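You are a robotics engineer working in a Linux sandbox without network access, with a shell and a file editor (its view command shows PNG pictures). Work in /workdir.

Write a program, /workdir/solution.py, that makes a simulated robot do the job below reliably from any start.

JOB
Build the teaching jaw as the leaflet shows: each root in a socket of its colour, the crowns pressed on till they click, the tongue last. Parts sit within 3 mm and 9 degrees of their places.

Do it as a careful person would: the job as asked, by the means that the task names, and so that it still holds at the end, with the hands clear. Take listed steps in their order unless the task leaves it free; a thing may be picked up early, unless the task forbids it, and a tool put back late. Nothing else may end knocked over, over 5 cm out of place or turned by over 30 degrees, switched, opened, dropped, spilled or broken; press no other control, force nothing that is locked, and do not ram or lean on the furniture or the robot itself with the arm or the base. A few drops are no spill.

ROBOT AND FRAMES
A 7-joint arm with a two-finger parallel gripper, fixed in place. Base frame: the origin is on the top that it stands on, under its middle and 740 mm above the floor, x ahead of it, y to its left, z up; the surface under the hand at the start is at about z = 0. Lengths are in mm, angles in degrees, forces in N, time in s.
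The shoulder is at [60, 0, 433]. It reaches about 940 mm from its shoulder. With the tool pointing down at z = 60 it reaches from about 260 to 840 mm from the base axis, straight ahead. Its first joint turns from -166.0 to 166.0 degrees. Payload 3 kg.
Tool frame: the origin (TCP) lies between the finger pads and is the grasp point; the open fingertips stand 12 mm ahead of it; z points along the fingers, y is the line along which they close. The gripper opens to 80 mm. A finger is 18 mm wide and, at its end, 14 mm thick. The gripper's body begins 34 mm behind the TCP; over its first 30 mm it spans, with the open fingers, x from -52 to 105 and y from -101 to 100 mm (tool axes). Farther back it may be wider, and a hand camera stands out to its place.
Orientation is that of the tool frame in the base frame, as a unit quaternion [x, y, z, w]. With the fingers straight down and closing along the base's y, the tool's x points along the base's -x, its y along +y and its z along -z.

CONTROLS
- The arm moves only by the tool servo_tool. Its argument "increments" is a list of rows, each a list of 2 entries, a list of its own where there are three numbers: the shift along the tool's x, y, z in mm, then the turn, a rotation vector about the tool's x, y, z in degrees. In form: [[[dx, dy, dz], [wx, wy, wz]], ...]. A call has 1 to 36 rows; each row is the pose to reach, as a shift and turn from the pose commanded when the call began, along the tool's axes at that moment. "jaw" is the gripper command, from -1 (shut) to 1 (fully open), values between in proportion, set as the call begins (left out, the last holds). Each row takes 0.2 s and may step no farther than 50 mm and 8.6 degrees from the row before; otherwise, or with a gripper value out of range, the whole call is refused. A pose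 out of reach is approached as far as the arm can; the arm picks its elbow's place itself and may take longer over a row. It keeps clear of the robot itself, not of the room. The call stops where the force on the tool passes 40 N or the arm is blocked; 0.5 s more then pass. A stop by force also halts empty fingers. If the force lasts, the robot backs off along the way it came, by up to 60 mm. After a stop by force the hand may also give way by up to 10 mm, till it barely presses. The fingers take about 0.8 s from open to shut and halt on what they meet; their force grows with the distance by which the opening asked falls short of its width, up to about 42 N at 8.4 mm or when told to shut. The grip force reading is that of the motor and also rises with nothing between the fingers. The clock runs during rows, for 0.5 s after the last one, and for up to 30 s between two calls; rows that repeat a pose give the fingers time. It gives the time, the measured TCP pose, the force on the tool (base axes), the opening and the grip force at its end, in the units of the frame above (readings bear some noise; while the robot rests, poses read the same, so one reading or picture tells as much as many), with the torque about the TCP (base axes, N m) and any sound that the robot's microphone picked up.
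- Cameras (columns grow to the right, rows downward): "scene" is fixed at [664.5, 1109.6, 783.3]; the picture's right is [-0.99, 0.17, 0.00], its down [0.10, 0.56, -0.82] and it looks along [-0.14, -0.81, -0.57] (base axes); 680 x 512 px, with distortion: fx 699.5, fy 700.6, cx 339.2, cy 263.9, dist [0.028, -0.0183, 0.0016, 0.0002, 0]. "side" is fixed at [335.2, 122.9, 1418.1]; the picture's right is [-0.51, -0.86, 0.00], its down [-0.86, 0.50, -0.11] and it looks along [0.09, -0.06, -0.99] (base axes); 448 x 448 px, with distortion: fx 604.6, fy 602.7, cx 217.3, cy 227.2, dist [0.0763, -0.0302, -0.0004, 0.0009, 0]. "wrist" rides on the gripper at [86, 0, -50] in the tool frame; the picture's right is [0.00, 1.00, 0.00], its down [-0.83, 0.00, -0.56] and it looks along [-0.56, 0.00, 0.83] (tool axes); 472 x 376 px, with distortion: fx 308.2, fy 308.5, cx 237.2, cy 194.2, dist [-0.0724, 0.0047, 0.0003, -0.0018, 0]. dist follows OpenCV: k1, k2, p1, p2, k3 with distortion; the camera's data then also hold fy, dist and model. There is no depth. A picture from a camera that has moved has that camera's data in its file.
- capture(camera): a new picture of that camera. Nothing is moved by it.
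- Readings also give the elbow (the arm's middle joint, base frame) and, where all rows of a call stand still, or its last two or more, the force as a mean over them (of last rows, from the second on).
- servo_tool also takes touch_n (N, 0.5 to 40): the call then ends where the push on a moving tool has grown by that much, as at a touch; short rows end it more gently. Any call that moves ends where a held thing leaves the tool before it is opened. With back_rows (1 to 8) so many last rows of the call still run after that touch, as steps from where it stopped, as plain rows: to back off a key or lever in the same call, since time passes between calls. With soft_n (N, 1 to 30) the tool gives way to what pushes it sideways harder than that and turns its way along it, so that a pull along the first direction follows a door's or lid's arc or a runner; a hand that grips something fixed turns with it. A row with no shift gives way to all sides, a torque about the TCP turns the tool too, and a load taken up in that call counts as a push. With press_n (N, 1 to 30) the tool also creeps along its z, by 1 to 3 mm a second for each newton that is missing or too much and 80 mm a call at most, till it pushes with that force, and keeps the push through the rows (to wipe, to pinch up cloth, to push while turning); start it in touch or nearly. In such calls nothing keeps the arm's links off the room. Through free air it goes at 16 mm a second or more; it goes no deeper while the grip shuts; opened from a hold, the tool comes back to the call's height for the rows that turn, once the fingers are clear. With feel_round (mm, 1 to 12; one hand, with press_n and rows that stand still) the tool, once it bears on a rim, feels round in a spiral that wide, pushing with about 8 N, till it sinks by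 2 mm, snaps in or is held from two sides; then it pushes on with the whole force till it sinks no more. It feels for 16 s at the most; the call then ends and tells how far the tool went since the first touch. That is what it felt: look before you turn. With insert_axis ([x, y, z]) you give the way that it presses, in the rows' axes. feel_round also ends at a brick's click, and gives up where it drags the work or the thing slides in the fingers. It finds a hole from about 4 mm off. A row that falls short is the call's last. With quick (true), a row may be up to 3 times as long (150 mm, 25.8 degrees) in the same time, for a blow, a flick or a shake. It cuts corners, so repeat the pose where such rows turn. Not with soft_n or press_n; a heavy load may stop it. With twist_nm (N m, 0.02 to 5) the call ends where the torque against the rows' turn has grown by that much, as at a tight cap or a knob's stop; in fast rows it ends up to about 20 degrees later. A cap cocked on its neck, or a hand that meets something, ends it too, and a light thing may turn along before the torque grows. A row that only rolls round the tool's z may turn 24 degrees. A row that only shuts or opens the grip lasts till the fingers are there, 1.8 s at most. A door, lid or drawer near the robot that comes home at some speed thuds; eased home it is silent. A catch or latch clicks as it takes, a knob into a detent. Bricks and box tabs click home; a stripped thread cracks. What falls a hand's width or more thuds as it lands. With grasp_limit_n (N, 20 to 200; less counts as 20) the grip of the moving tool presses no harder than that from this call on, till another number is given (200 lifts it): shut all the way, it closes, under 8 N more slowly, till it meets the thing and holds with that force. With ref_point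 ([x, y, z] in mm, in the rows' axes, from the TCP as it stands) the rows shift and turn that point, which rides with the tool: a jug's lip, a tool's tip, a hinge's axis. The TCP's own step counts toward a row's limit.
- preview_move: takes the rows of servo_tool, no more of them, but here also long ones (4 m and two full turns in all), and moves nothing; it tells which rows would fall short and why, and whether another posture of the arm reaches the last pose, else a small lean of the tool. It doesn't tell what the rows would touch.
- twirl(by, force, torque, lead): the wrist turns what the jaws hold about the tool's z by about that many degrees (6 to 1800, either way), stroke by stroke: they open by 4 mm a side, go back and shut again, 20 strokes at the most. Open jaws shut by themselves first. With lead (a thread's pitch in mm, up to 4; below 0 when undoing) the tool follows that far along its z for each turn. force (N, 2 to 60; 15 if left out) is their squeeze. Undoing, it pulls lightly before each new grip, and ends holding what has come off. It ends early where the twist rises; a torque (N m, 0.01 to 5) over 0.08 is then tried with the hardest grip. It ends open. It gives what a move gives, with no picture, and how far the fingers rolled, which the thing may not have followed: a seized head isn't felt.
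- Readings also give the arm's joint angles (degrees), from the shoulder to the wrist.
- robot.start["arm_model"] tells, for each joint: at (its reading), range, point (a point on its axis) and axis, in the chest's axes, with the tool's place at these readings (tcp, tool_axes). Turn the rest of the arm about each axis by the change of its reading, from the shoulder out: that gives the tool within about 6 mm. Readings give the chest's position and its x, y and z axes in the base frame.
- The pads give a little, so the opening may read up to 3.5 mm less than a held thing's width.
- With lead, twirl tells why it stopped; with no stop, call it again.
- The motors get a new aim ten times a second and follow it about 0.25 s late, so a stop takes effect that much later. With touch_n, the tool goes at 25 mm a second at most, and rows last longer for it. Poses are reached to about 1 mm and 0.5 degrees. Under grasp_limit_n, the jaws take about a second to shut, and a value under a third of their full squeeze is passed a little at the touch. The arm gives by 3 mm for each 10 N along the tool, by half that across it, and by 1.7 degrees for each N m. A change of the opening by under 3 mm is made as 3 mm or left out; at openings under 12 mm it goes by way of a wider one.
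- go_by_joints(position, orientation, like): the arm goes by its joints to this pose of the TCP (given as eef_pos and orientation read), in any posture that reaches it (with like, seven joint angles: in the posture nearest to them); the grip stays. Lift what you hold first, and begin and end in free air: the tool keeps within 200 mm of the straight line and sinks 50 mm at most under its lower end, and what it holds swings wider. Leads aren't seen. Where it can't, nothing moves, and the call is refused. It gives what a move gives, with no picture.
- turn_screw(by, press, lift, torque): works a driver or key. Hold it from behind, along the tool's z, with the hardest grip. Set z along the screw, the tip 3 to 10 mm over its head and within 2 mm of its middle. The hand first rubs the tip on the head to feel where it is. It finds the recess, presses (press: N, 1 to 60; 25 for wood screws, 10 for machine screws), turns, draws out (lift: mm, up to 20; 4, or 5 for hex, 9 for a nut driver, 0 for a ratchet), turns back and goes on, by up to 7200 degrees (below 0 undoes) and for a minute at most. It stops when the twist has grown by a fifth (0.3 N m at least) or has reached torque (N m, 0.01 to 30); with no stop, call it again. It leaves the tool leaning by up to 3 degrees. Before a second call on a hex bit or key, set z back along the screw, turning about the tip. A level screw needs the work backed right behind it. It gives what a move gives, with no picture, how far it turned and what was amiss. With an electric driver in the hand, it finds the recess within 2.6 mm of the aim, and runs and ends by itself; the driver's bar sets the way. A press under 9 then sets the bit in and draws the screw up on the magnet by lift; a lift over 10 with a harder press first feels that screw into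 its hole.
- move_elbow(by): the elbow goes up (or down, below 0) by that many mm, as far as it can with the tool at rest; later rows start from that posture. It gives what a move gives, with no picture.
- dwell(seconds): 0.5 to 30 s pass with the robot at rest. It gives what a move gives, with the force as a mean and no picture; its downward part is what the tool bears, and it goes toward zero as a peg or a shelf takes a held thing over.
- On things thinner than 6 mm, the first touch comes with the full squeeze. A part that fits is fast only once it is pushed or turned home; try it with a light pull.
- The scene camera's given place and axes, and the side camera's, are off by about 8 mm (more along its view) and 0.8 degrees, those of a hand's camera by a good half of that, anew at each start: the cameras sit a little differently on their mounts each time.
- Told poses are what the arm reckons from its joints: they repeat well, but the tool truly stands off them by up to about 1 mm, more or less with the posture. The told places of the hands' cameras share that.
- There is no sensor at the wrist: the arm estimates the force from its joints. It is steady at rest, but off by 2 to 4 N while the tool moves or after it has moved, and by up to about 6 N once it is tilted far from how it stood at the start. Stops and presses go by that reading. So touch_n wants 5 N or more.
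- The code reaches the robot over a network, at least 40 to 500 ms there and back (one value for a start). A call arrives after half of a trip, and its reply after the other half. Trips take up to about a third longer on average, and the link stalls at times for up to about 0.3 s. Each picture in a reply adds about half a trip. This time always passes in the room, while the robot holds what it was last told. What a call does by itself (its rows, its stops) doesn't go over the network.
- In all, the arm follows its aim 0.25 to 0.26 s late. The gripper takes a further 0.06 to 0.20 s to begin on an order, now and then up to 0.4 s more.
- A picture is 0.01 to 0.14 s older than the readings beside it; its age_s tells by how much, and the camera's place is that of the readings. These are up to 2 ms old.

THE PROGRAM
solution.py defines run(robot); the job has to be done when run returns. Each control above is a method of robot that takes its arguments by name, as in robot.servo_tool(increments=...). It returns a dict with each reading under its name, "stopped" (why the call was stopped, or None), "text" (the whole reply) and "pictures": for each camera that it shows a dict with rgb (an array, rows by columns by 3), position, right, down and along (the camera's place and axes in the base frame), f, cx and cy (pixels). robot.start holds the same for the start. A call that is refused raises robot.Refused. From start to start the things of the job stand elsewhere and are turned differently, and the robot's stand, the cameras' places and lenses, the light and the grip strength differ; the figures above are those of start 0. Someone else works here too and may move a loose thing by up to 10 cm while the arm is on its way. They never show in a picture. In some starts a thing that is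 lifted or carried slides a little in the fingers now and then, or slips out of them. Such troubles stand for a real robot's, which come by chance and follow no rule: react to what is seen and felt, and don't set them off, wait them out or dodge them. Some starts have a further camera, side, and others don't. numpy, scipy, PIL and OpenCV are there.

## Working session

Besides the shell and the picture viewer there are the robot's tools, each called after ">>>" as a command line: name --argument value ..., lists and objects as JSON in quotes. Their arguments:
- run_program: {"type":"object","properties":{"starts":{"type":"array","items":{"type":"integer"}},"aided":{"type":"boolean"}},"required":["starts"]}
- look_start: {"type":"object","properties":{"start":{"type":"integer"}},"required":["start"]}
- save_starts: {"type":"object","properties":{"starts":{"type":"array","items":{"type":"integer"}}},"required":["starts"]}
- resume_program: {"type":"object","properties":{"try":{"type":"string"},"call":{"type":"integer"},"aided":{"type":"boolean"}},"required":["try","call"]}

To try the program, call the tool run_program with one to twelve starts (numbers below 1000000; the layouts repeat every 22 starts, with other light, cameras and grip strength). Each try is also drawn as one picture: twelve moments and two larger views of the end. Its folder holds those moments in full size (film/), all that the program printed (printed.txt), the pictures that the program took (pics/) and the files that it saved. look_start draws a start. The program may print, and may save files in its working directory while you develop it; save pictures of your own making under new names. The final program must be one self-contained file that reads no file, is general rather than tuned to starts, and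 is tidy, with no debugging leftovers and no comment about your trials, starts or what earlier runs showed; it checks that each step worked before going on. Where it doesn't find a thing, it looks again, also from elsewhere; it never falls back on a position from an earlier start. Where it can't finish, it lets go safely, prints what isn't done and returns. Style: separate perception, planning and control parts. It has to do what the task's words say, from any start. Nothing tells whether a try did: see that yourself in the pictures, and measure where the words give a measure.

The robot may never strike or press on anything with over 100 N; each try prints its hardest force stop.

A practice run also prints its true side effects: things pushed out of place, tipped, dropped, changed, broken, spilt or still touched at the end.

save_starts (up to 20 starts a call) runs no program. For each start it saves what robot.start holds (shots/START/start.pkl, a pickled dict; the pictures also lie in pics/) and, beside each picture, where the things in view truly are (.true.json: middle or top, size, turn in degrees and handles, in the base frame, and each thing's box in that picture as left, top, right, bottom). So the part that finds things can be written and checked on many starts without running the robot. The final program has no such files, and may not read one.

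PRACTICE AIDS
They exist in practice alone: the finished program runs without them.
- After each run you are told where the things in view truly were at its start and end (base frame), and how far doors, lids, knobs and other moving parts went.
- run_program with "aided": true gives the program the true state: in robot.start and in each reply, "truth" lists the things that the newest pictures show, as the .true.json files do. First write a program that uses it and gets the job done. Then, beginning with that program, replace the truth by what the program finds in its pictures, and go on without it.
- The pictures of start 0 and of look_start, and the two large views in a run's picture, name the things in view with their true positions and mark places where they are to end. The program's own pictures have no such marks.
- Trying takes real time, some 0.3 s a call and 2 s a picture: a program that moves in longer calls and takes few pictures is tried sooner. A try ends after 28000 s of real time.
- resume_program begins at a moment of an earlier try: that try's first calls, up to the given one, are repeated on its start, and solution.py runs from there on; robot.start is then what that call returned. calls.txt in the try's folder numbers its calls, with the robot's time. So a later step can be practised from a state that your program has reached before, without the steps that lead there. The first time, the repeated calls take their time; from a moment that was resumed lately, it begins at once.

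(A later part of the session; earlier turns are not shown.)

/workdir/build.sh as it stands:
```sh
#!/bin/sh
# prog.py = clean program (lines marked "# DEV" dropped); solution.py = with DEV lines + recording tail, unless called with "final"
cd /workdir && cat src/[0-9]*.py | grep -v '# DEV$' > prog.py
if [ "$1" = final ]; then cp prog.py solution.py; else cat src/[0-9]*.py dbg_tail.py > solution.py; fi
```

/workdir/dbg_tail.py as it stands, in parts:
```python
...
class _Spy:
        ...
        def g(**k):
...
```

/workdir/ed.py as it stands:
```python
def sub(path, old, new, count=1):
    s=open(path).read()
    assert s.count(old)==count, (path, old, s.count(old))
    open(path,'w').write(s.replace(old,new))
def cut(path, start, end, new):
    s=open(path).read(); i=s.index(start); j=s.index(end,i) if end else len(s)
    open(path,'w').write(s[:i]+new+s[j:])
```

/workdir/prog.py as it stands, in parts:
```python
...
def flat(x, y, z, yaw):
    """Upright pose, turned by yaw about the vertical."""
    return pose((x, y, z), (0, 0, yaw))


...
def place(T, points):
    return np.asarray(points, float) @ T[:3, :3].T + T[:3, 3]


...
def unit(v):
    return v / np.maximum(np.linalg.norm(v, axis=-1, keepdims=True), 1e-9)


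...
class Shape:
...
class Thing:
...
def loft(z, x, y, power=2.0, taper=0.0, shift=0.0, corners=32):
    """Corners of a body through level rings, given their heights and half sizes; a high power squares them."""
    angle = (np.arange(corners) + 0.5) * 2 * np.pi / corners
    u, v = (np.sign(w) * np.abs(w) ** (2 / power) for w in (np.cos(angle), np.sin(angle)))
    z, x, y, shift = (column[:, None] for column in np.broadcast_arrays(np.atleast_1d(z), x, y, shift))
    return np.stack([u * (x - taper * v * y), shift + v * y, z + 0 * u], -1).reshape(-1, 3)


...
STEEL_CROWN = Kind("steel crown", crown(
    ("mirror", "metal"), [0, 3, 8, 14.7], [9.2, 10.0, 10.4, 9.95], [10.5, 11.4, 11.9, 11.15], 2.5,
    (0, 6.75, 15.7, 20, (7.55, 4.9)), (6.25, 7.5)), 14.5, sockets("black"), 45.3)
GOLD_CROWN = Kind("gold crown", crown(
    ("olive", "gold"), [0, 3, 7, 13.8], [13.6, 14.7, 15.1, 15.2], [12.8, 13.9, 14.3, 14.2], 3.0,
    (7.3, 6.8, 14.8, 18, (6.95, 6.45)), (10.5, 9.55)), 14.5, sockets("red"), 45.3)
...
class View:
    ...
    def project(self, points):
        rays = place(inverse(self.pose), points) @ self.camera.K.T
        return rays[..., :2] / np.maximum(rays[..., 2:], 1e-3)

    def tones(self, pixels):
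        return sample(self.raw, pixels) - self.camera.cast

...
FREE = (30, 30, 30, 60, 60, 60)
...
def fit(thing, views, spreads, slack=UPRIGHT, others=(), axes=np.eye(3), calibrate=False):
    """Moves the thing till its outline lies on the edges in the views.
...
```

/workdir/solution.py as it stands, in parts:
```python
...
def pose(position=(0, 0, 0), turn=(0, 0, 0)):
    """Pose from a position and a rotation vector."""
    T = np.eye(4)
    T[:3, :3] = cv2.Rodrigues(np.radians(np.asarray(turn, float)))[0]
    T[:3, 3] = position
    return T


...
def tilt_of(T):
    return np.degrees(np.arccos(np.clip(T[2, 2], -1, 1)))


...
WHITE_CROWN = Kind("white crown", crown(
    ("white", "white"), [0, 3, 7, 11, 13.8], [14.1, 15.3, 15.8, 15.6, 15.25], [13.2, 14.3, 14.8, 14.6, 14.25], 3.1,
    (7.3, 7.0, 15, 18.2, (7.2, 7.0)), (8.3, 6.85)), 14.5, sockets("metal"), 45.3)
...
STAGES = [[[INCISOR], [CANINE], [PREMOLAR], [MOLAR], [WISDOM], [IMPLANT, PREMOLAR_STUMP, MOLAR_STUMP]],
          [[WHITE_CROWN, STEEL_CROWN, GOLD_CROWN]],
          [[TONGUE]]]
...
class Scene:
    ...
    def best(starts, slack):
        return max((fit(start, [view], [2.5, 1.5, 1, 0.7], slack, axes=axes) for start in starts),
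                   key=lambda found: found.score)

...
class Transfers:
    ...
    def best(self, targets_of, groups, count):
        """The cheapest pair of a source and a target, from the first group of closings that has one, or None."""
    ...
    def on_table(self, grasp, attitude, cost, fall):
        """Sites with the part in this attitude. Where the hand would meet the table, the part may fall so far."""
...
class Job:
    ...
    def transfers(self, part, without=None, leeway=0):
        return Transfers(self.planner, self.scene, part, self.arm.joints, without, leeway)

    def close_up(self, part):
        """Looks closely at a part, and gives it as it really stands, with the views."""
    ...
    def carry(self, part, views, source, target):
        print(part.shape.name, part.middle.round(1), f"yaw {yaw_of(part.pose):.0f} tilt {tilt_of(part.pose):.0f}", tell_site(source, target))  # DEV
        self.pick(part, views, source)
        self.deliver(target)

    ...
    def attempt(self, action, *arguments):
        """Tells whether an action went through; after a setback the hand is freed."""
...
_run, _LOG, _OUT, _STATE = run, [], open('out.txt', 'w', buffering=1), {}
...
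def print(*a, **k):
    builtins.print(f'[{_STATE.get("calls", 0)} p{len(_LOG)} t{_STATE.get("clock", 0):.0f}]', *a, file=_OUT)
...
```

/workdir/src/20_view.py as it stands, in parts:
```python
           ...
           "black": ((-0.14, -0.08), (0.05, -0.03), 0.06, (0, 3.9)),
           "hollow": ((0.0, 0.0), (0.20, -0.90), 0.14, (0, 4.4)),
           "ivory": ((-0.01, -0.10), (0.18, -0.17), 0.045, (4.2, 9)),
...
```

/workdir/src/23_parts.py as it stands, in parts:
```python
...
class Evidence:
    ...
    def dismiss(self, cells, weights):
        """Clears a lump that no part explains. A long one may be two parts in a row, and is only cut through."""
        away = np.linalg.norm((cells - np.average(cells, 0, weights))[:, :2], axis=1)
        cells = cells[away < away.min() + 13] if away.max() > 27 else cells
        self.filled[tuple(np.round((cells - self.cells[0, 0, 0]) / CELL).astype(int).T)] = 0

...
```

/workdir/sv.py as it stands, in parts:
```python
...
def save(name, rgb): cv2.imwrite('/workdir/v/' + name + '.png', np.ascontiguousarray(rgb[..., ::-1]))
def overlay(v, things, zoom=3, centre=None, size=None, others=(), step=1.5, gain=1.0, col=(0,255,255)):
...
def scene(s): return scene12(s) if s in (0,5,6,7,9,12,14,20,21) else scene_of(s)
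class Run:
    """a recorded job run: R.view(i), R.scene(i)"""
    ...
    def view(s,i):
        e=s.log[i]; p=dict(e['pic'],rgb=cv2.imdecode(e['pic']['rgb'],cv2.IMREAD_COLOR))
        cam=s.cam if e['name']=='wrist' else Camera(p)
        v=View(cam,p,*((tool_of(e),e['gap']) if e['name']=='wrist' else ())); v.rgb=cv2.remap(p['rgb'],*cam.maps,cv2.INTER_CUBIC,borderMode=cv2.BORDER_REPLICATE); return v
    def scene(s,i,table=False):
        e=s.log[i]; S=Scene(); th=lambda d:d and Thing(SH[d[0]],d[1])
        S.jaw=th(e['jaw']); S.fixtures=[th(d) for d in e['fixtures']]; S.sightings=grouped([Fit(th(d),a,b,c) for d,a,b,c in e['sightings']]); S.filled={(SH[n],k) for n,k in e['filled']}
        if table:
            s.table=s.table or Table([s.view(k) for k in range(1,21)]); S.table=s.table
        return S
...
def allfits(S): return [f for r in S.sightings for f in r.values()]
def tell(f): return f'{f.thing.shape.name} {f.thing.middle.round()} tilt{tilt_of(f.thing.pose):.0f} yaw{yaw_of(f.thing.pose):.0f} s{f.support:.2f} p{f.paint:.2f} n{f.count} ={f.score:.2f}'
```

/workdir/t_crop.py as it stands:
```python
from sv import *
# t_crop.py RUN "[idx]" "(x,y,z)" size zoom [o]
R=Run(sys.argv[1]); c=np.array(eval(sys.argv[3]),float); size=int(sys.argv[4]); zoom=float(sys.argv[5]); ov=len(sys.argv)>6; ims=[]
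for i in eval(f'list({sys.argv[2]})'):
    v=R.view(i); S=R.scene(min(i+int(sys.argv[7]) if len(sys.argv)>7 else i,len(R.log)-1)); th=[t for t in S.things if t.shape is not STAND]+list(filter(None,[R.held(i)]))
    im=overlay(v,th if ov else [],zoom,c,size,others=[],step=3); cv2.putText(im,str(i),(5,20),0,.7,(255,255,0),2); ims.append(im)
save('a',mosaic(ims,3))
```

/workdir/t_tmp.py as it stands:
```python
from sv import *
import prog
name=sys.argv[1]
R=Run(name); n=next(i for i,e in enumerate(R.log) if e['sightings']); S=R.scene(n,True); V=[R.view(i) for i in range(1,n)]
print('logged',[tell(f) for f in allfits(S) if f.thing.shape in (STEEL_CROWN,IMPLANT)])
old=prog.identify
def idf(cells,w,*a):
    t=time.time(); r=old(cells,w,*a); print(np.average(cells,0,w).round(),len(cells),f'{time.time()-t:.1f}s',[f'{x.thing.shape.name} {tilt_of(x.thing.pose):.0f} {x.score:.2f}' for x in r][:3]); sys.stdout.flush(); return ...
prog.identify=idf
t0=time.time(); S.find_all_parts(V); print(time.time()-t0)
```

```bash
cd /workdir; export OMP_NUM_THREADS=1; cat > t_ed.py <<'E'
from ed import *
sub('src/23_parts.py', "if away.max() > 27 else cells", "if 27 < away.max() < 55 else cells")
E
python t_ed.py; ./build.sh; (timeout 500 python t_tmp.py 019_start48 > v/s1.txt &) ; timeout 500 python t_tmp.py 019_start50 > v/s2.txt; sleep 5; for f in v/s1.txt v/s2.txt; do wc -l $f; tr -s ' ' < $f | grep -E "steel|incisor|^[0-9]|^\[ ?7[89]"; done
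```

```text
72 v/s1.txt
logged ['implant [349. 142. 19.] tilt0 yaw90 s0.34 p0.86 n365 =0.26', 'steel crown [787. 93. 10.] tilt116 yaw-83 s0.38 p0.59 n106 =0.16']
[232. 81. 30.] 945 2.0s ['incisor 0 0.24']
[222. 99. 28.] 395 1.5s ['incisor 0 0.24']
[ 245. -286. 26.] 285 1.6s ['incisor 0 0.21']
[ 186. -110. 40.] 253 2.3s ['incisor 0 0.09']
[670. 18. 64.] 44 2.2s ['steel crown 0 0.11']
[239. 60. 60.] 91 2.6s ['incisor 0 0.24']
[783. 94. 12.] 31 1.4s ['steel crown 0 0.09']
[222. 72. 16.] 18 2.4s ['incisor 0 0.22']
100.2888491153717
86 v/s2.txt
logged ['steel crown [580. 370. 10.] tilt0 yaw-8 s0.38 p0.89 n231 =0.29', 'steel crown [836. 92. 15.] tilt154 yaw72 s0.36 p0.93 n94 =0.23', 'implant [834. 95. 19.] tilt0 yaw155 s0.16 p0.68 n193 =0.09', 'implant [688. 199. 23.] tilt0 yaw39 s0.26 p0.91 n272 =0.21', 'steel crown [687. 198. 30.] tilt27 yaw-3 s0.21 p0.87 n237 =0.16', 'implant [ 279. -551. 11.] tilt83 yaw57 s0.22 p0.78 n62 =0.11']
[271. 125. 29.] 266 0.8s ['incisor 0 0.31']
[579. 371. 13.] 113 1.6s ['steel crown 0 0.22']
[ 295. -193. 40.] 1101 1.4s ['incisor 0 0.23']
[ 300. -183. 45.] 739 1.2s ['incisor 0 0.23']
[ 215. -233. 28.] 311 0.9s ['incisor 0 0.26']
[688. 199. 29.] 202 2.1s ['implant 0 0.22', 'steel crown 14 0.20']
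[ 284. -199. 57.] 372 1.2s ['incisor 0 0.18']
[648. -38. 41.] 729 2.3s ['steel crown 0 0.09', 'implant 0 0.08']
[765. 76. 40.] 153 1.7s ['implant 0 0.09', 'steel crown 0 0.08']
[791. 251. 9.] 21 0.8s []
[735. 60. 26.] 20 1.4s ['steel crown 0 0.09']
[ 287. -531. 22.] 27 0.6s ['steel crown 0 0.09']
104.60199022293091
```

```bash
cd /workdir; ./build.sh; cat > x_flip.py <<'E'

STAGES[0][:] = [STAGES[0][-1]]
STAGES.pop()
_work = Job.work
def _spoil(job, kind, down):
    part = next(p for p in job.scene.parts if p.shape is kind)
    part, views = job.close_up(part)
    print('SPOIL', kind.name, down, round(tilt_of(part.pose)))
    T = job.transfers(part); T.upside_down = True
    if down: T.lying = lambda grasp: T.on_table(grasp, pose(turn=(180, 0, 0)), 0, 8)
    plan = T.best(T.lying, 3, 60)
    if plan: job.carry(part, views, *plan)
def _new_work(self, step):
    if WHITE_CROWN in step and not _STATE.get('spoilt'):
        _STATE['spoilt'] = 1
        for kind in step:
            for down in (0, 1):
                self.attempt(_spoil, self, kind, down)
        print('SPOILT')
    _work(self, step)
Job.work = _new_work
E
cat x_flip.py >> solution.py
```

```text
(no output)
```

>>> run_program --starts '[52]' --aided true

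```text
start 52: the program ran to its end; ended at 3305 s after 1535 calls; force stops 0; side effects: none; picture: runs/020_start52/film.png
truly, at the start (base frame, mm): teaching jaw middle [418.0, 140.0, 22.0], turned -134.0 degrees; model incisor middle [184.0, 33.0, 29.0], turned -135.0 degrees; model incisor middle [231.0, 296.0, 25.0], turned 175.0 degrees; model canine middle [610.0, 173.0, 27.0], turned -91.0 degrees; model premolar middle [359.0, 353.0, 25.0], turned -46.0 degrees; model premolar middle [381.0, -63.0, 25.0], turned -129.0 degrees; model molar stump middle [482.0, 425.0, 20.0], turned -83.0 degrees; model molar middle [294.0, -78.0, 28.0], turned -45.0 degrees; model wisdom tooth middle [290.0, 367.0, 23.0], turned -124.0 degrees; model incisor middle [281.0, 235.0, 25.0], turned 146.0 degrees; model incisor middle [223.0, 229.0, 25.0], turned 76.0 degrees; model canine middle [322.0, -211.0, 27.0], turned 117.0 degrees; model premolar middle [758.0, 305.0, 25.0], turned -77.0 degrees; model premolar stump middle [278.0, -159.0, 20.0], turned -12.0 degrees; model molar middle [658.0, 311.0, 24.0], turned -50.0 degrees; model implant middle [393.0, 385.0, 20.0], turned 75.0 degrees
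truly, at the end (base frame, mm): teaching jaw middle [418.0, 140.0, 22.0], turned -134.0 degrees; model incisor middle [184.0, 33.0, 29.0], turned -135.0 degrees; model incisor middle [231.0, 296.0, 25.0], turned 175.0 degrees; model canine middle [610.0, 173.0, 27.0], turned -91.0 degrees; model premolar middle [359.0, 353.0, 25.0], turned -46.0 degrees; model premolar middle [381.0, -63.0, 25.0], turned -129.0 degrees; model molar stump middle [467.0, 202.0, 38.0], turned -28.0 degrees; model molar middle [294.0, -78.0, 28.0], turned -45.0 degrees; model wisdom tooth middle [290.0, 367.0, 23.0], turned -124.0 degrees; model incisor middle [281.0, 235.0, 25.0], turned 146.0 degrees; model incisor middle [223.0, 229.0, 25.0], turned 76.0 degrees; model canine middle [322.0, -211.0, 27.0], turned 117.0 degrees; model premolar middle [758.0, 305.0, 25.0], turned -77.0 degrees; model premolar stump middle [345.0, 114.0, 38.0], turned 113.0 degrees; model molar middle [658.0, 311.0, 24.0], turned -50.0 degrees; model implant middle [376.0, 60.0, 38.0], turned 124.0 degrees
^^^^^^^^^^^^^^^^^^^^^^^^^
  File "solution.py", line 2341, in g
    if o['clock'] > 3300 and not _STATE.get('aborted'): _STATE['aborted'] = 1; raise KeyError('DEV ABORT')
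                                                                               ^^^^^^^^^^^^^^^^^^^^^^^^^^^
KeyError: 'DEV ABORT'

cpu 562 filled 4 [('SETBACK', 4), ('JAM', 45), ('NOT HOME', 2), ('THUMB', 2), ('survey', 2)]
```

```bash
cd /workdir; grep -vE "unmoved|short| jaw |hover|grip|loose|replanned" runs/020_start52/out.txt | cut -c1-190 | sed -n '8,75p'
```

```text
[101 p40 t214]    hold 0.23 [ 0.1  0.1 -0.1] [-0.   0.   0.3]
[107 p41 t223]    seating implant 0 0.70 0.74 n67 proud -0.7 [0.5 0.3 0. ]
[116 p44 t236]    close 0.66 0.56 n310 =0.33
[116 p44 t236] premolar stump [ 277.5 -158.3   19.3] yaw -11 tilt 0 lean0 askew0 roll0 w11.3+9 tcp[ 0. -0. 41.] tools 0->0 cost3.2 seat0 z18
[126 p46 t254]    hold 0.18 [-0.2 -0.   0.5] [ 0.2  0.6 -0.3]
[132 p47 t263]    seating premolar stump 0 0.65 0.83 n71 proud 1.2 [ 1.5 -0.3  0.4]
[140 p50 t276]    close 0.65 0.83 n414 =0.49
[140 p50 t276] molar stump [480.5 425.3  19.3] yaw 97 tilt 0 lean0 askew0 roll0 w19.7+9 tcp[-0.  0. 41.] tools 0->0 cost1.3 seat0 z18
[151 p52 t296]    hold 0.30 [ 0.2 -0.1 -0.9] [-0.1  0.6 -0.1]
[157 p53 t305]    seating molar stump 0 0.77 0.83 n96 proud 0.3 [ 0.6 -0.2 -0.3]
[169 p59 t319]    seating molar stump 0 0.64 0.63 n445 proud 0.3 [-0.5  0.8 -0.2]
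[169 p59 t319]    seating premolar stump 0 0.55 0.52 n270 proud 1.0 [ 1.1 -0.   1. ]
[169 p59 t319]    seating implant 0 0.36 0.60 n280 proud 0.5 [ 0.9 -0.2  0.1]
[177 p62 t336]    close 0.70 0.72 n353 =0.45
[177 p62 t336] SPOIL white crown 0 0
[177 p62 t336] white crown [711.3 224.3   9. ] yaw 60 tilt 0 lean25 askew15 roll0 w31.3+9 tcp[11.  3. 18.] tools 25->65 cost18.8 TABLE [ 394. -294.] tilt90
[189 p64 t369]    hold 0.34 [-0.1 -0.2 -0.7] [0.6 0.2 0.4]
[204 p67 t392] SETBACK the white crown isn't where it was
[215 p70 t416]    close 0.58 0.78 n155 =0.35
[215 p70 t416] SPOIL steel crown 0 0
[215 p70 t416] steel crown [623.6 403.3   9.9] yaw -32 tilt 0 lean30 askew0 roll0 w23.6+9 tcp[-11.  -0.  18.] tools 30->60 cost13.6 TABLE [455. 466.] tilt90
[226 p72 t442]    hold 0.08 [-0.3 -0.   1.6] [0.1 0.7 0.2]
[240 p75 t463]    close 0.45 0.54 n268 =0.21
[240 p75 t463] SPOIL steel crown 1 90
[247 p78 t484]    close 0.68 0.81 n383 =0.50
[247 p78 t484] SPOIL gold crown 0 0
[247 p78 t484] gold crown [681.4 420.4   8.9] yaw 138 tilt 0 lean30 askew0 roll0 w28.5+9 tcp[11.  0. 18.] tools 30->60 cost7.7 TABLE [329. 467.] tilt90
[258 p80 t504]    hold 0.33 [-0.3 -0.3  0.6] [-0.4  0.7  0.3]
[272 p83 t525] SETBACK the gold crown isn't where it was
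[273 p83 t530] SPOILT
[281 p87 t542]    about [325. 475.  16.] [1, 1, 1]
[289 p90 t562]    close 0.34 0.70 n155 =0.19
[289 p90 t562] steel crown [451.5 473.5   9.9] yaw 64 tilt 0 lean0 askew0 roll0 w20.7+9 tcp[ 0. -0. 14.] tools 0->0 cost1.6 seat0 z45
[296 p91 t579] SETBACK the fingers didn't close on the steel crown
[308 p95 t596]    about [451. 473.  10.] [1, 1, 1]
[316 p98 t613]    close 0.53 0.75 n393 =0.36
[316 p98 t613] gold crown [310.9 496.    8.9] yaw 116 tilt 0 lean0 askew0 roll0 w28.5+9 tcp[ 0. -0. 14.] tools 0->0 cost1.3 seat0 z45
[328 p100 t639]    hold 0.08 [-0.2  0.1  0.3] [-0.2 -0.3  0.3]
[334 p100 t663] JAM gold crown
[338 p101 t670]    hold 0.12 [0.1 0.1 2. ] [-0.   0.3 -0.1]
[340 p102 t672]    hold 0.08 [0.  0.1 2.2] [-0.1  0.2 -0. ]
[346 p102 t696] JAM gold crown
[350 p103 t699]    hold 0.05 [-0.2  0.5 -0.8] [ 0.3 -0.2  0.1]
[352 p104 t701]    hold 0.10 [0.4 0.1 3.4] [ 0.1  0.2 -0.1]
[358 p104 t725] JAM gold crown
[362 p105 t733]    hold 0.08 [-0.1 -0.5 -0.2] [-0.6 -0.3  1.1]
[364 p106 t734]    hold 0.07 [0.1 0.2 0.8] [ 0.  -0.1 -0.3]
[366 p107 t737]    hold 0.15 [0.2 0.3 3.9] [-0.3  0.3 -0.1]
[379 p110 t757]    close 0.53 0.75 n366 =0.35
[379 p110 t757] gold crown [322.  471.9   8.9] yaw -123 tilt 0 lean0 askew0 roll0 w30.3+9 tcp[-0.  0. 14.] tools 0->0 cost1.1 seat0 z45
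[390 p112 t781]    hold 0.08 [0.  0.2 1.5] [-0.   0.3 -0.2]
[396 p112 t805] JAM gold crown
[400 p113 t812]    hold 0.12 [0.2 0.1 2.4] [-0.1  0.3 -0. ]
[402 p114 t814]    hold 0.12 [0.1 0.3 2.1] [-0.1  0.3 -0. ]
[408 p114 t838] JAM gold crown
[412 p115 t845]    hold 0.09 [0.1 0.1 2.5] [ 0.1  0.2 -0.3]
[414 p116 t847]    hold 0.08 [0.2 0.  2.5] [ 0.4  0.2 -0.5]
[420 p116 t871] JAM gold crown
[424 p117 t878]    hold 0.11 [0.3 0.3 3.5] [ 0.1  0.3 -0.1]
[426 p118 t881]    hold 0.13 [0.1 0.3 3.1] [-0.2  0.4 -0. ]
[439 p121 t903]    close 0.58 0.81 n391 =0.42
[439 p121 t903] gold crown [323.3 473.4   8.9] yaw -57 tilt 0 lean10 askew0 roll0 w30.3+9 tcp[ 0. -0. 18.] tools 10->10 cost4.1 seat0 z45
[451 p123 t927]    hold 0.17 [-0.3 -0.2  0.1] [ 0.   0.1 -0.4]
[457 p123 t951] JAM gold crown
[461 p124 t955]    hold 0.16 [-0.1 -0.   1.7] [-0.1  0.1 -0.7]
[463 p125 t957]    hold 0.14 [-0.3 -0.1  1.4] [-0.  -0.  -0.6]
[465 p126 t959]    hold 0.16 [-0.1 -0.   1.6] [-0.1  0.  -0.6]
[467 p127 t961]    hold 0.15 [-0.2 -0.1  1.7] [ 0.1 -0.1 -0.5]
```

```bash
cd /workdir; export OMP_NUM_THREADS=1; grep -E "white crown \[|steel crown \[|SETBACK|about" runs/020_start52/out.txt | cut -c1-170 | head -24; python t_crop.py 020_start52 "[95,96,97]" "(311,496,9)" 80 5; cp v/a.png v/b.png;  python t_crop.py 020_start52 "[64,65,66]" "(394,-294,9)" 160 2.5; cp v/a.png v/c.png; python t_crop.py 020_start52 "[87,88,89]" "(451,473,9)" 80 5; python -c "
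import cv2,numpy as np
cv2.imwrite('v/a.png',np.vstack([cv2.imread('v/%s.png'%k) for k in 'bca']))"
```

```text
[68 p31 t138] SETBACK the fingers didn't close on the implant
[79 p35 t155]    about [392. 385.  19.] [1, 1, 1]
[177 p62 t336] white crown [711.3 224.3   9. ] yaw 60 tilt 0 lean25 askew15 roll0 w31.3+9 tcp[11.  3. 18.] tools 25->65 cost18.8 TABLE [ 394. -294.] tilt90
[204 p67 t392] SETBACK the white crown isn't where it was
[215 p70 t416] steel crown [623.6 403.3   9.9] yaw -32 tilt 0 lean30 askew0 roll0 w23.6+9 tcp[-11.  -0.  18.] tools 30->60 cost13.6 TABLE [455. 466.] tilt90
[272 p83 t525] SETBACK the gold crown isn't where it was
[281 p87 t542]    about [325. 475.  16.] [1, 1, 1]
[289 p90 t562] steel crown [451.5 473.5   9.9] yaw 64 tilt 0 lean0 askew0 roll0 w20.7+9 tcp[ 0. -0. 14.] tools 0->0 cost1.6 seat0 z45
[296 p91 t579] SETBACK the fingers didn't close on the steel crown
[308 p95 t596]    about [451. 473.  10.] [1, 1, 1]
[961 p233 t2002]    about [466. 201.  45.] [1, 1, 1]
[1483 p347 t3193]    about [466. 201.  45.] [1, 1, 1]
```

View /workdir/v/a.png

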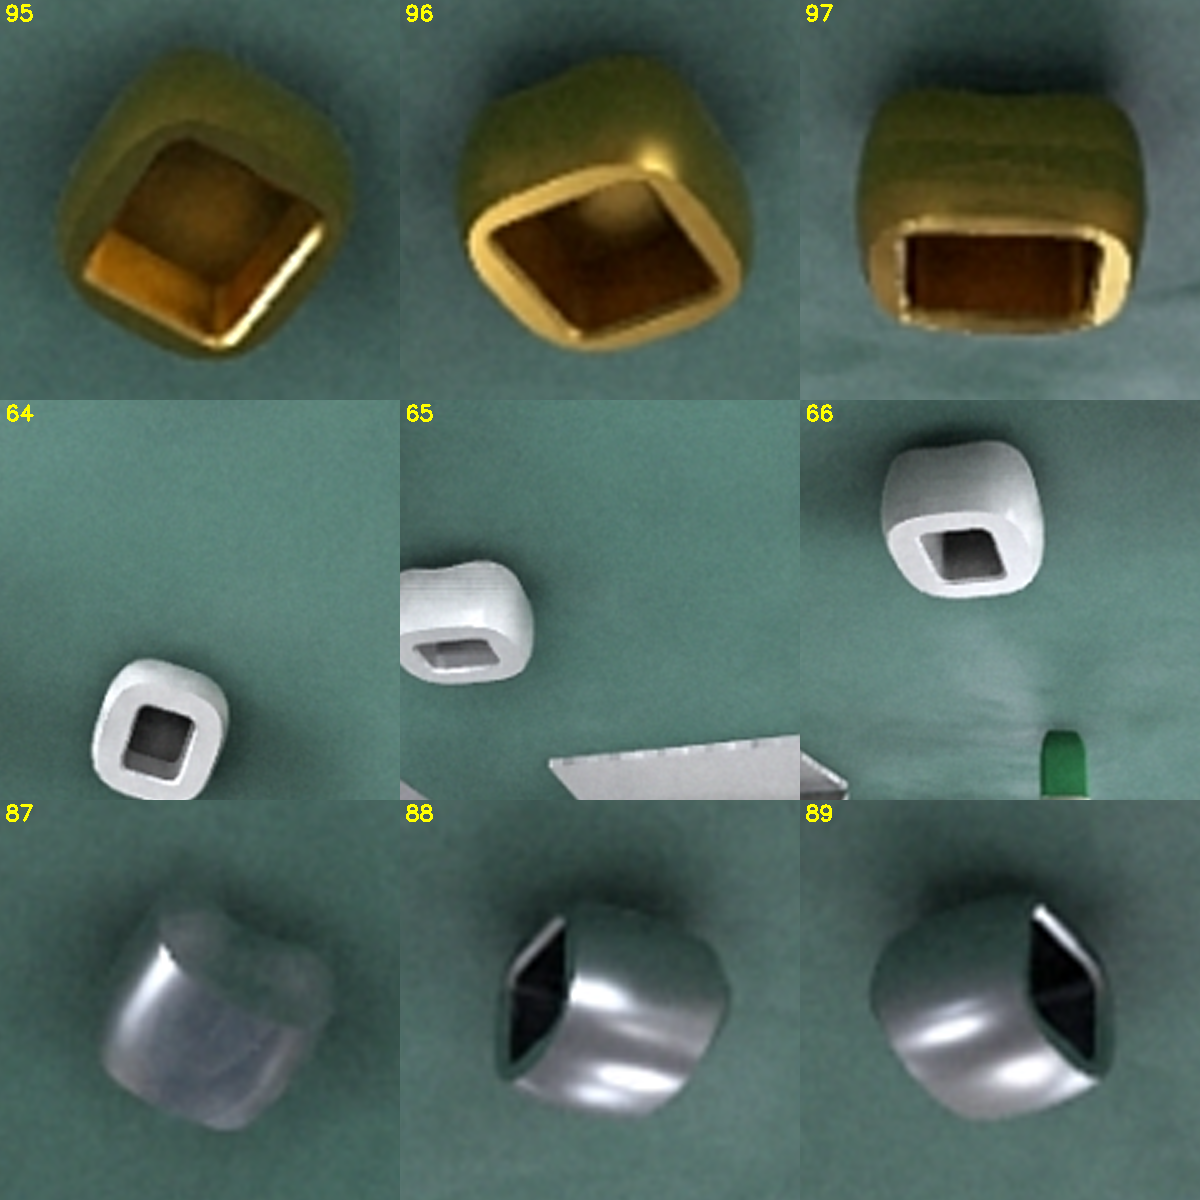

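```bash
cd /workdir; export OMP_NUM_THREADS=1; cat > t_tmp.py <<'E'
from sv import *
R=Run('020_start52')
for kind,idx,c in ((GOLD_CROWN,[95,96,97],(311,496,9)),(GOLD_CROWN,[118,119,120],(323.3,473.4,9)),(WHITE_CROWN,[64,65,66],None),(STEEL_CROWN,[87,88,89],(451.5,473.5,10))):
    V=[R.view(i) for i in idx]; S=R.scene(idx[-1]+1,True)
    if c is None: c=min(allfits(S),key=lambda f:np.linalg.norm(f.thing.middle-(394,-294,9))).thing.middle; print(c)
    M=Shape('m',[('hollow',kind.pieces[3])])
    starts=[flat(*c,h)@pose(turn=(0,t,0))@flat(0,0,0,r)@pose(-kind.middle) for t in ((0,180) if kind is not STEEL_CROWN else (0,90)) for h in range(0,360,30) for r in ((0,90) if t==90 else (0,))]
    F=[fit(Thing(kind,T),V,[3,2,2,1.5,1,1],FREE,S.standing) for T in starts]
    for grp in ([f for f in F if tilt_of(f.thing.pose)<45],[f for f in F if tilt_of(f.thing.pose)>45]):
        f=max(grp,key=lambda f:f.score); print(tell(f), 'conv',sum(g.score>0.9*f.score for g in grp))
    facing=[v for v in V if unit(f.thing.middle-v.eye)@f.thing.pose[:3,2]>0.25]
    print('   mouth',tell(fit(Thing(M,f.thing.pose),facing,[1.2,0.8],(.5,.5,.5,2,2,2),S.standing)))
    for v in facing:
        P=place(f.thing.pose,kind.pieces[3]*(0.8,0.8,1)); print('     ',np.percentile(v.tones(v.project(P)),(15,50,85),0).round(2).tolist())
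E
python t_tmp.py | sed 's/\([0-9]\.[0-9][0-9]\)[0-9]*/\1/g'
```

```text
gold crown [311. 496.  11.] tilt4 yaw116 s0.59 p0.76 n400 =0.41 conv 6
gold crown [311. 496.   9.] tilt178 yaw-64 s0.55 p0.46 n719 =0.24 conv 6
   mouth m [310. 496.  18.] tilt178 yaw-63 s0.57 p0.23 n180 =0.11
      [[3.56, 0.29, -1.7], [3.72, 0.39, -1.35], [4.16, 0.48, -0.99]]
      [[3.45, 0.26, -1.24], [3.53, 0.48, -1.12], [4.45, 0.56, -0.74]]
      [[3.21, 0.37, -1.02], [3.48, 0.52, -0.88], [3.95, 0.63, -0.82]]
gold crown [323. 473.  11.] tilt5 yaw123 s0.64 p0.82 n388 =0.48 conv 6
gold crown [323. 473.  10.] tilt179 yaw122 s0.54 p0.44 n725 =0.23 conv 6
   mouth m [323. 473.  18.] tilt177 yaw121 s0.51 p0.20 n188 =0.08
      [[3.3, 0.28, -1.36], [3.84, 0.38, -1.06], [4.18, 0.43, -0.79]]
      [[3.47, 0.34, -1.34], [4.06, 0.42, -1.09], [4.45, 0.67, -0.9]]
      [[3.67, 0.41, -1.5], [3.78, 0.44, -1.32], [4.04, 0.56, -1.2]]
[ 416.12 -318.16    9.  ]
white crown [ 416. -318.   12.] tilt1 yaw-50 s0.64 p0.67 n354 =0.39 conv 6
white crown [ 416. -318.    9.] tilt179 yaw-49 s0.66 p0.57 n492 =0.35 conv 6
   mouth m [ 416. -318.   18.] tilt176 yaw-49 s0.56 p0.54 n139 =0.24
      [[3.47, 0.0, -0.05], [4.39, 0.02, -0.03], [4.71, 0.03, -0.01]]
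      [[4.47, 0.01, -0.03], [4.76, 0.02, -0.02], [5.29, 0.03, -0.01]]
      [[3.64, 0.01, -0.04], [4.84, 0.02, -0.03], [4.99, 0.02, -0.02]]
steel crown [451. 473.  10.] tilt18 yaw73 s0.29 p0.72 n164 =0.17 conv 6
steel crown [451. 476.   9.] tilt84 yaw-164 s0.36 p0.44 n261 =0.14 conv 2
   mouth m [456. 468.   9.] tilt84 yaw-163 s0.52 p0.54 n69 =0.17
      [[3.21, -0.32, -0.08], [3.4, -0.16, -0.03], [4.07, -0.03, 0.05]]
      [[3.2, -0.24, -0.07], [3.76, -0.11, -0.0], [4.24, -0.07, 0.09]]
```

```bash
cd /workdir; export OMP_NUM_THREADS=1; cat > t_ed.py <<'E'
from ed import *
sub('src/20_view.py', '"hollow": ((0.0, 0.0), (0.20, -0.90), 0.14, (0, 4.4)),', '"hollow": ((-0.10, 0.05), (0.50, -1.30), 0.25, (0, 4.8)),')
E
python t_ed.py; ./build.sh; cat > t_tmp.py <<'E'
from sv import *
R=Run('020_start52'); R2=Run('019_start46')
for R_,kind,idx,T in ((R,GOLD_CROWN,[95,96,97],((311,496,9),116,180)),(R,GOLD_CROWN,[118,119,120],((323.3,473.4,9),122,180)),(R,WHITE_CROWN,[64,65,66],((416,-318,9),-49,180)),(R2,STEEL_CROWN,[185,186,187,188],((416,421,9),3,150))):
    V=[R_.view(i) for i in idx]; S=R_.scene(idx[-1]+1,True)
    f=max((fit(Thing(kind,flat(*T[0],T[1]+y)@pose(turn=(180,0,0))@pose(-kind.middle)),V,[3,2,2,1.5,1,1],FREE,S.standing) for y in (0,90)),key=lambda f:f.score); print(tell(f))
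    half=kind.pieces[3].max(0)[:2]; out=[]
    for z in (-0.15,0.6):
      for d in (-0.6,-0.3,0,0.3,0.6):
        M=Shape('m',[('hollow',loft([z-.05,z+.05],*(half+d),14,corners=16))])
        g=fit(Thing(M,f.thing.pose),V,[1.2,0.8],(.5,.5,.5,2,2,2),S.standing); out.append(f'{z} {d}: {g.support:.2f}/{g.paint:.2f}')
    print('  ',*out)
    ims=[overlay(v,[f.thing],5,f.thing.middle,80) for v in V[:3]]; save('m'+kind.name[0],np.hstack(ims))
save('a',np.vstack([cv2.imread(f'v/m{k}.png')[...,::-1] for k in 'gws']))
E
python t_tmp.py
```

```text
gold crown [311. 496.   9.] tilt177 yaw116 s0.56 p0.66 n716 =0.35
   -0.15 -0.6: 0.62/0.79 -0.15 -0.3: 0.65/0.82 -0.15 0: 0.60/0.85 -0.15 0.3: 0.49/0.87 -0.15 0.6: 0.49/0.87 0.6 -0.6: 0.65/0.78 0.6 -0.3: 0.65/0.80 0.6 0: 0.60/0.84 0.6 0.3: 0.50/0.88 0.6 0.6: 0.44/0.91
gold crown [323. 473.  10.] tilt179 yaw121 s0.56 p0.68 n724 =0.36
   -0.15 -0.6: 0.72/0.75 -0.15 -0.3: 0.66/0.80 -0.15 0: 0.56/0.86 -0.15 0.3: 0.54/0.88 -0.15 0.6: 0.47/0.90 0.6 -0.6: 0.72/0.75 0.6 -0.3: 0.73/0.76 0.6 0: 0.56/0.84 0.6 0.3: 0.53/0.85 0.6 0.6: 0.50/0.88
white crown [ 416. -318.    9.] tilt179 yaw-49 s0.67 p0.73 n492 =0.45
   -0.15 -0.6: 0.68/0.91 -0.15 -0.3: 0.69/0.90 -0.15 0: 0.59/0.88 -0.15 0.3: 0.45/0.82 -0.15 0.6: 0.39/0.62 0.6 -0.6: 0.68/0.91 0.6 -0.3: 0.69/0.90 0.6 0: 0.59/0.88 0.6 0.3: 0.46/0.83 0.6 0.6: 0.39/0.64
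steel crown [416. 421.   9.] tilt150 yaw3 s0.42 p0.75 n402 =0.29
   -0.15 -0.6: 0.63/0.96 -0.15 -0.3: 0.62/0.96 -0.15 0: 0.52/0.96 -0.15 0.3: 0.39/0.95 -0.15 0.6: 0.36/0.93 0.6 -0.6: 0.63/0.96 0.6 -0.3: 0.63/0.96 0.6 0: 0.51/0.96 0.6 0.3: 0.41/0.94 0.6 0.6: 0.39/0.93
```

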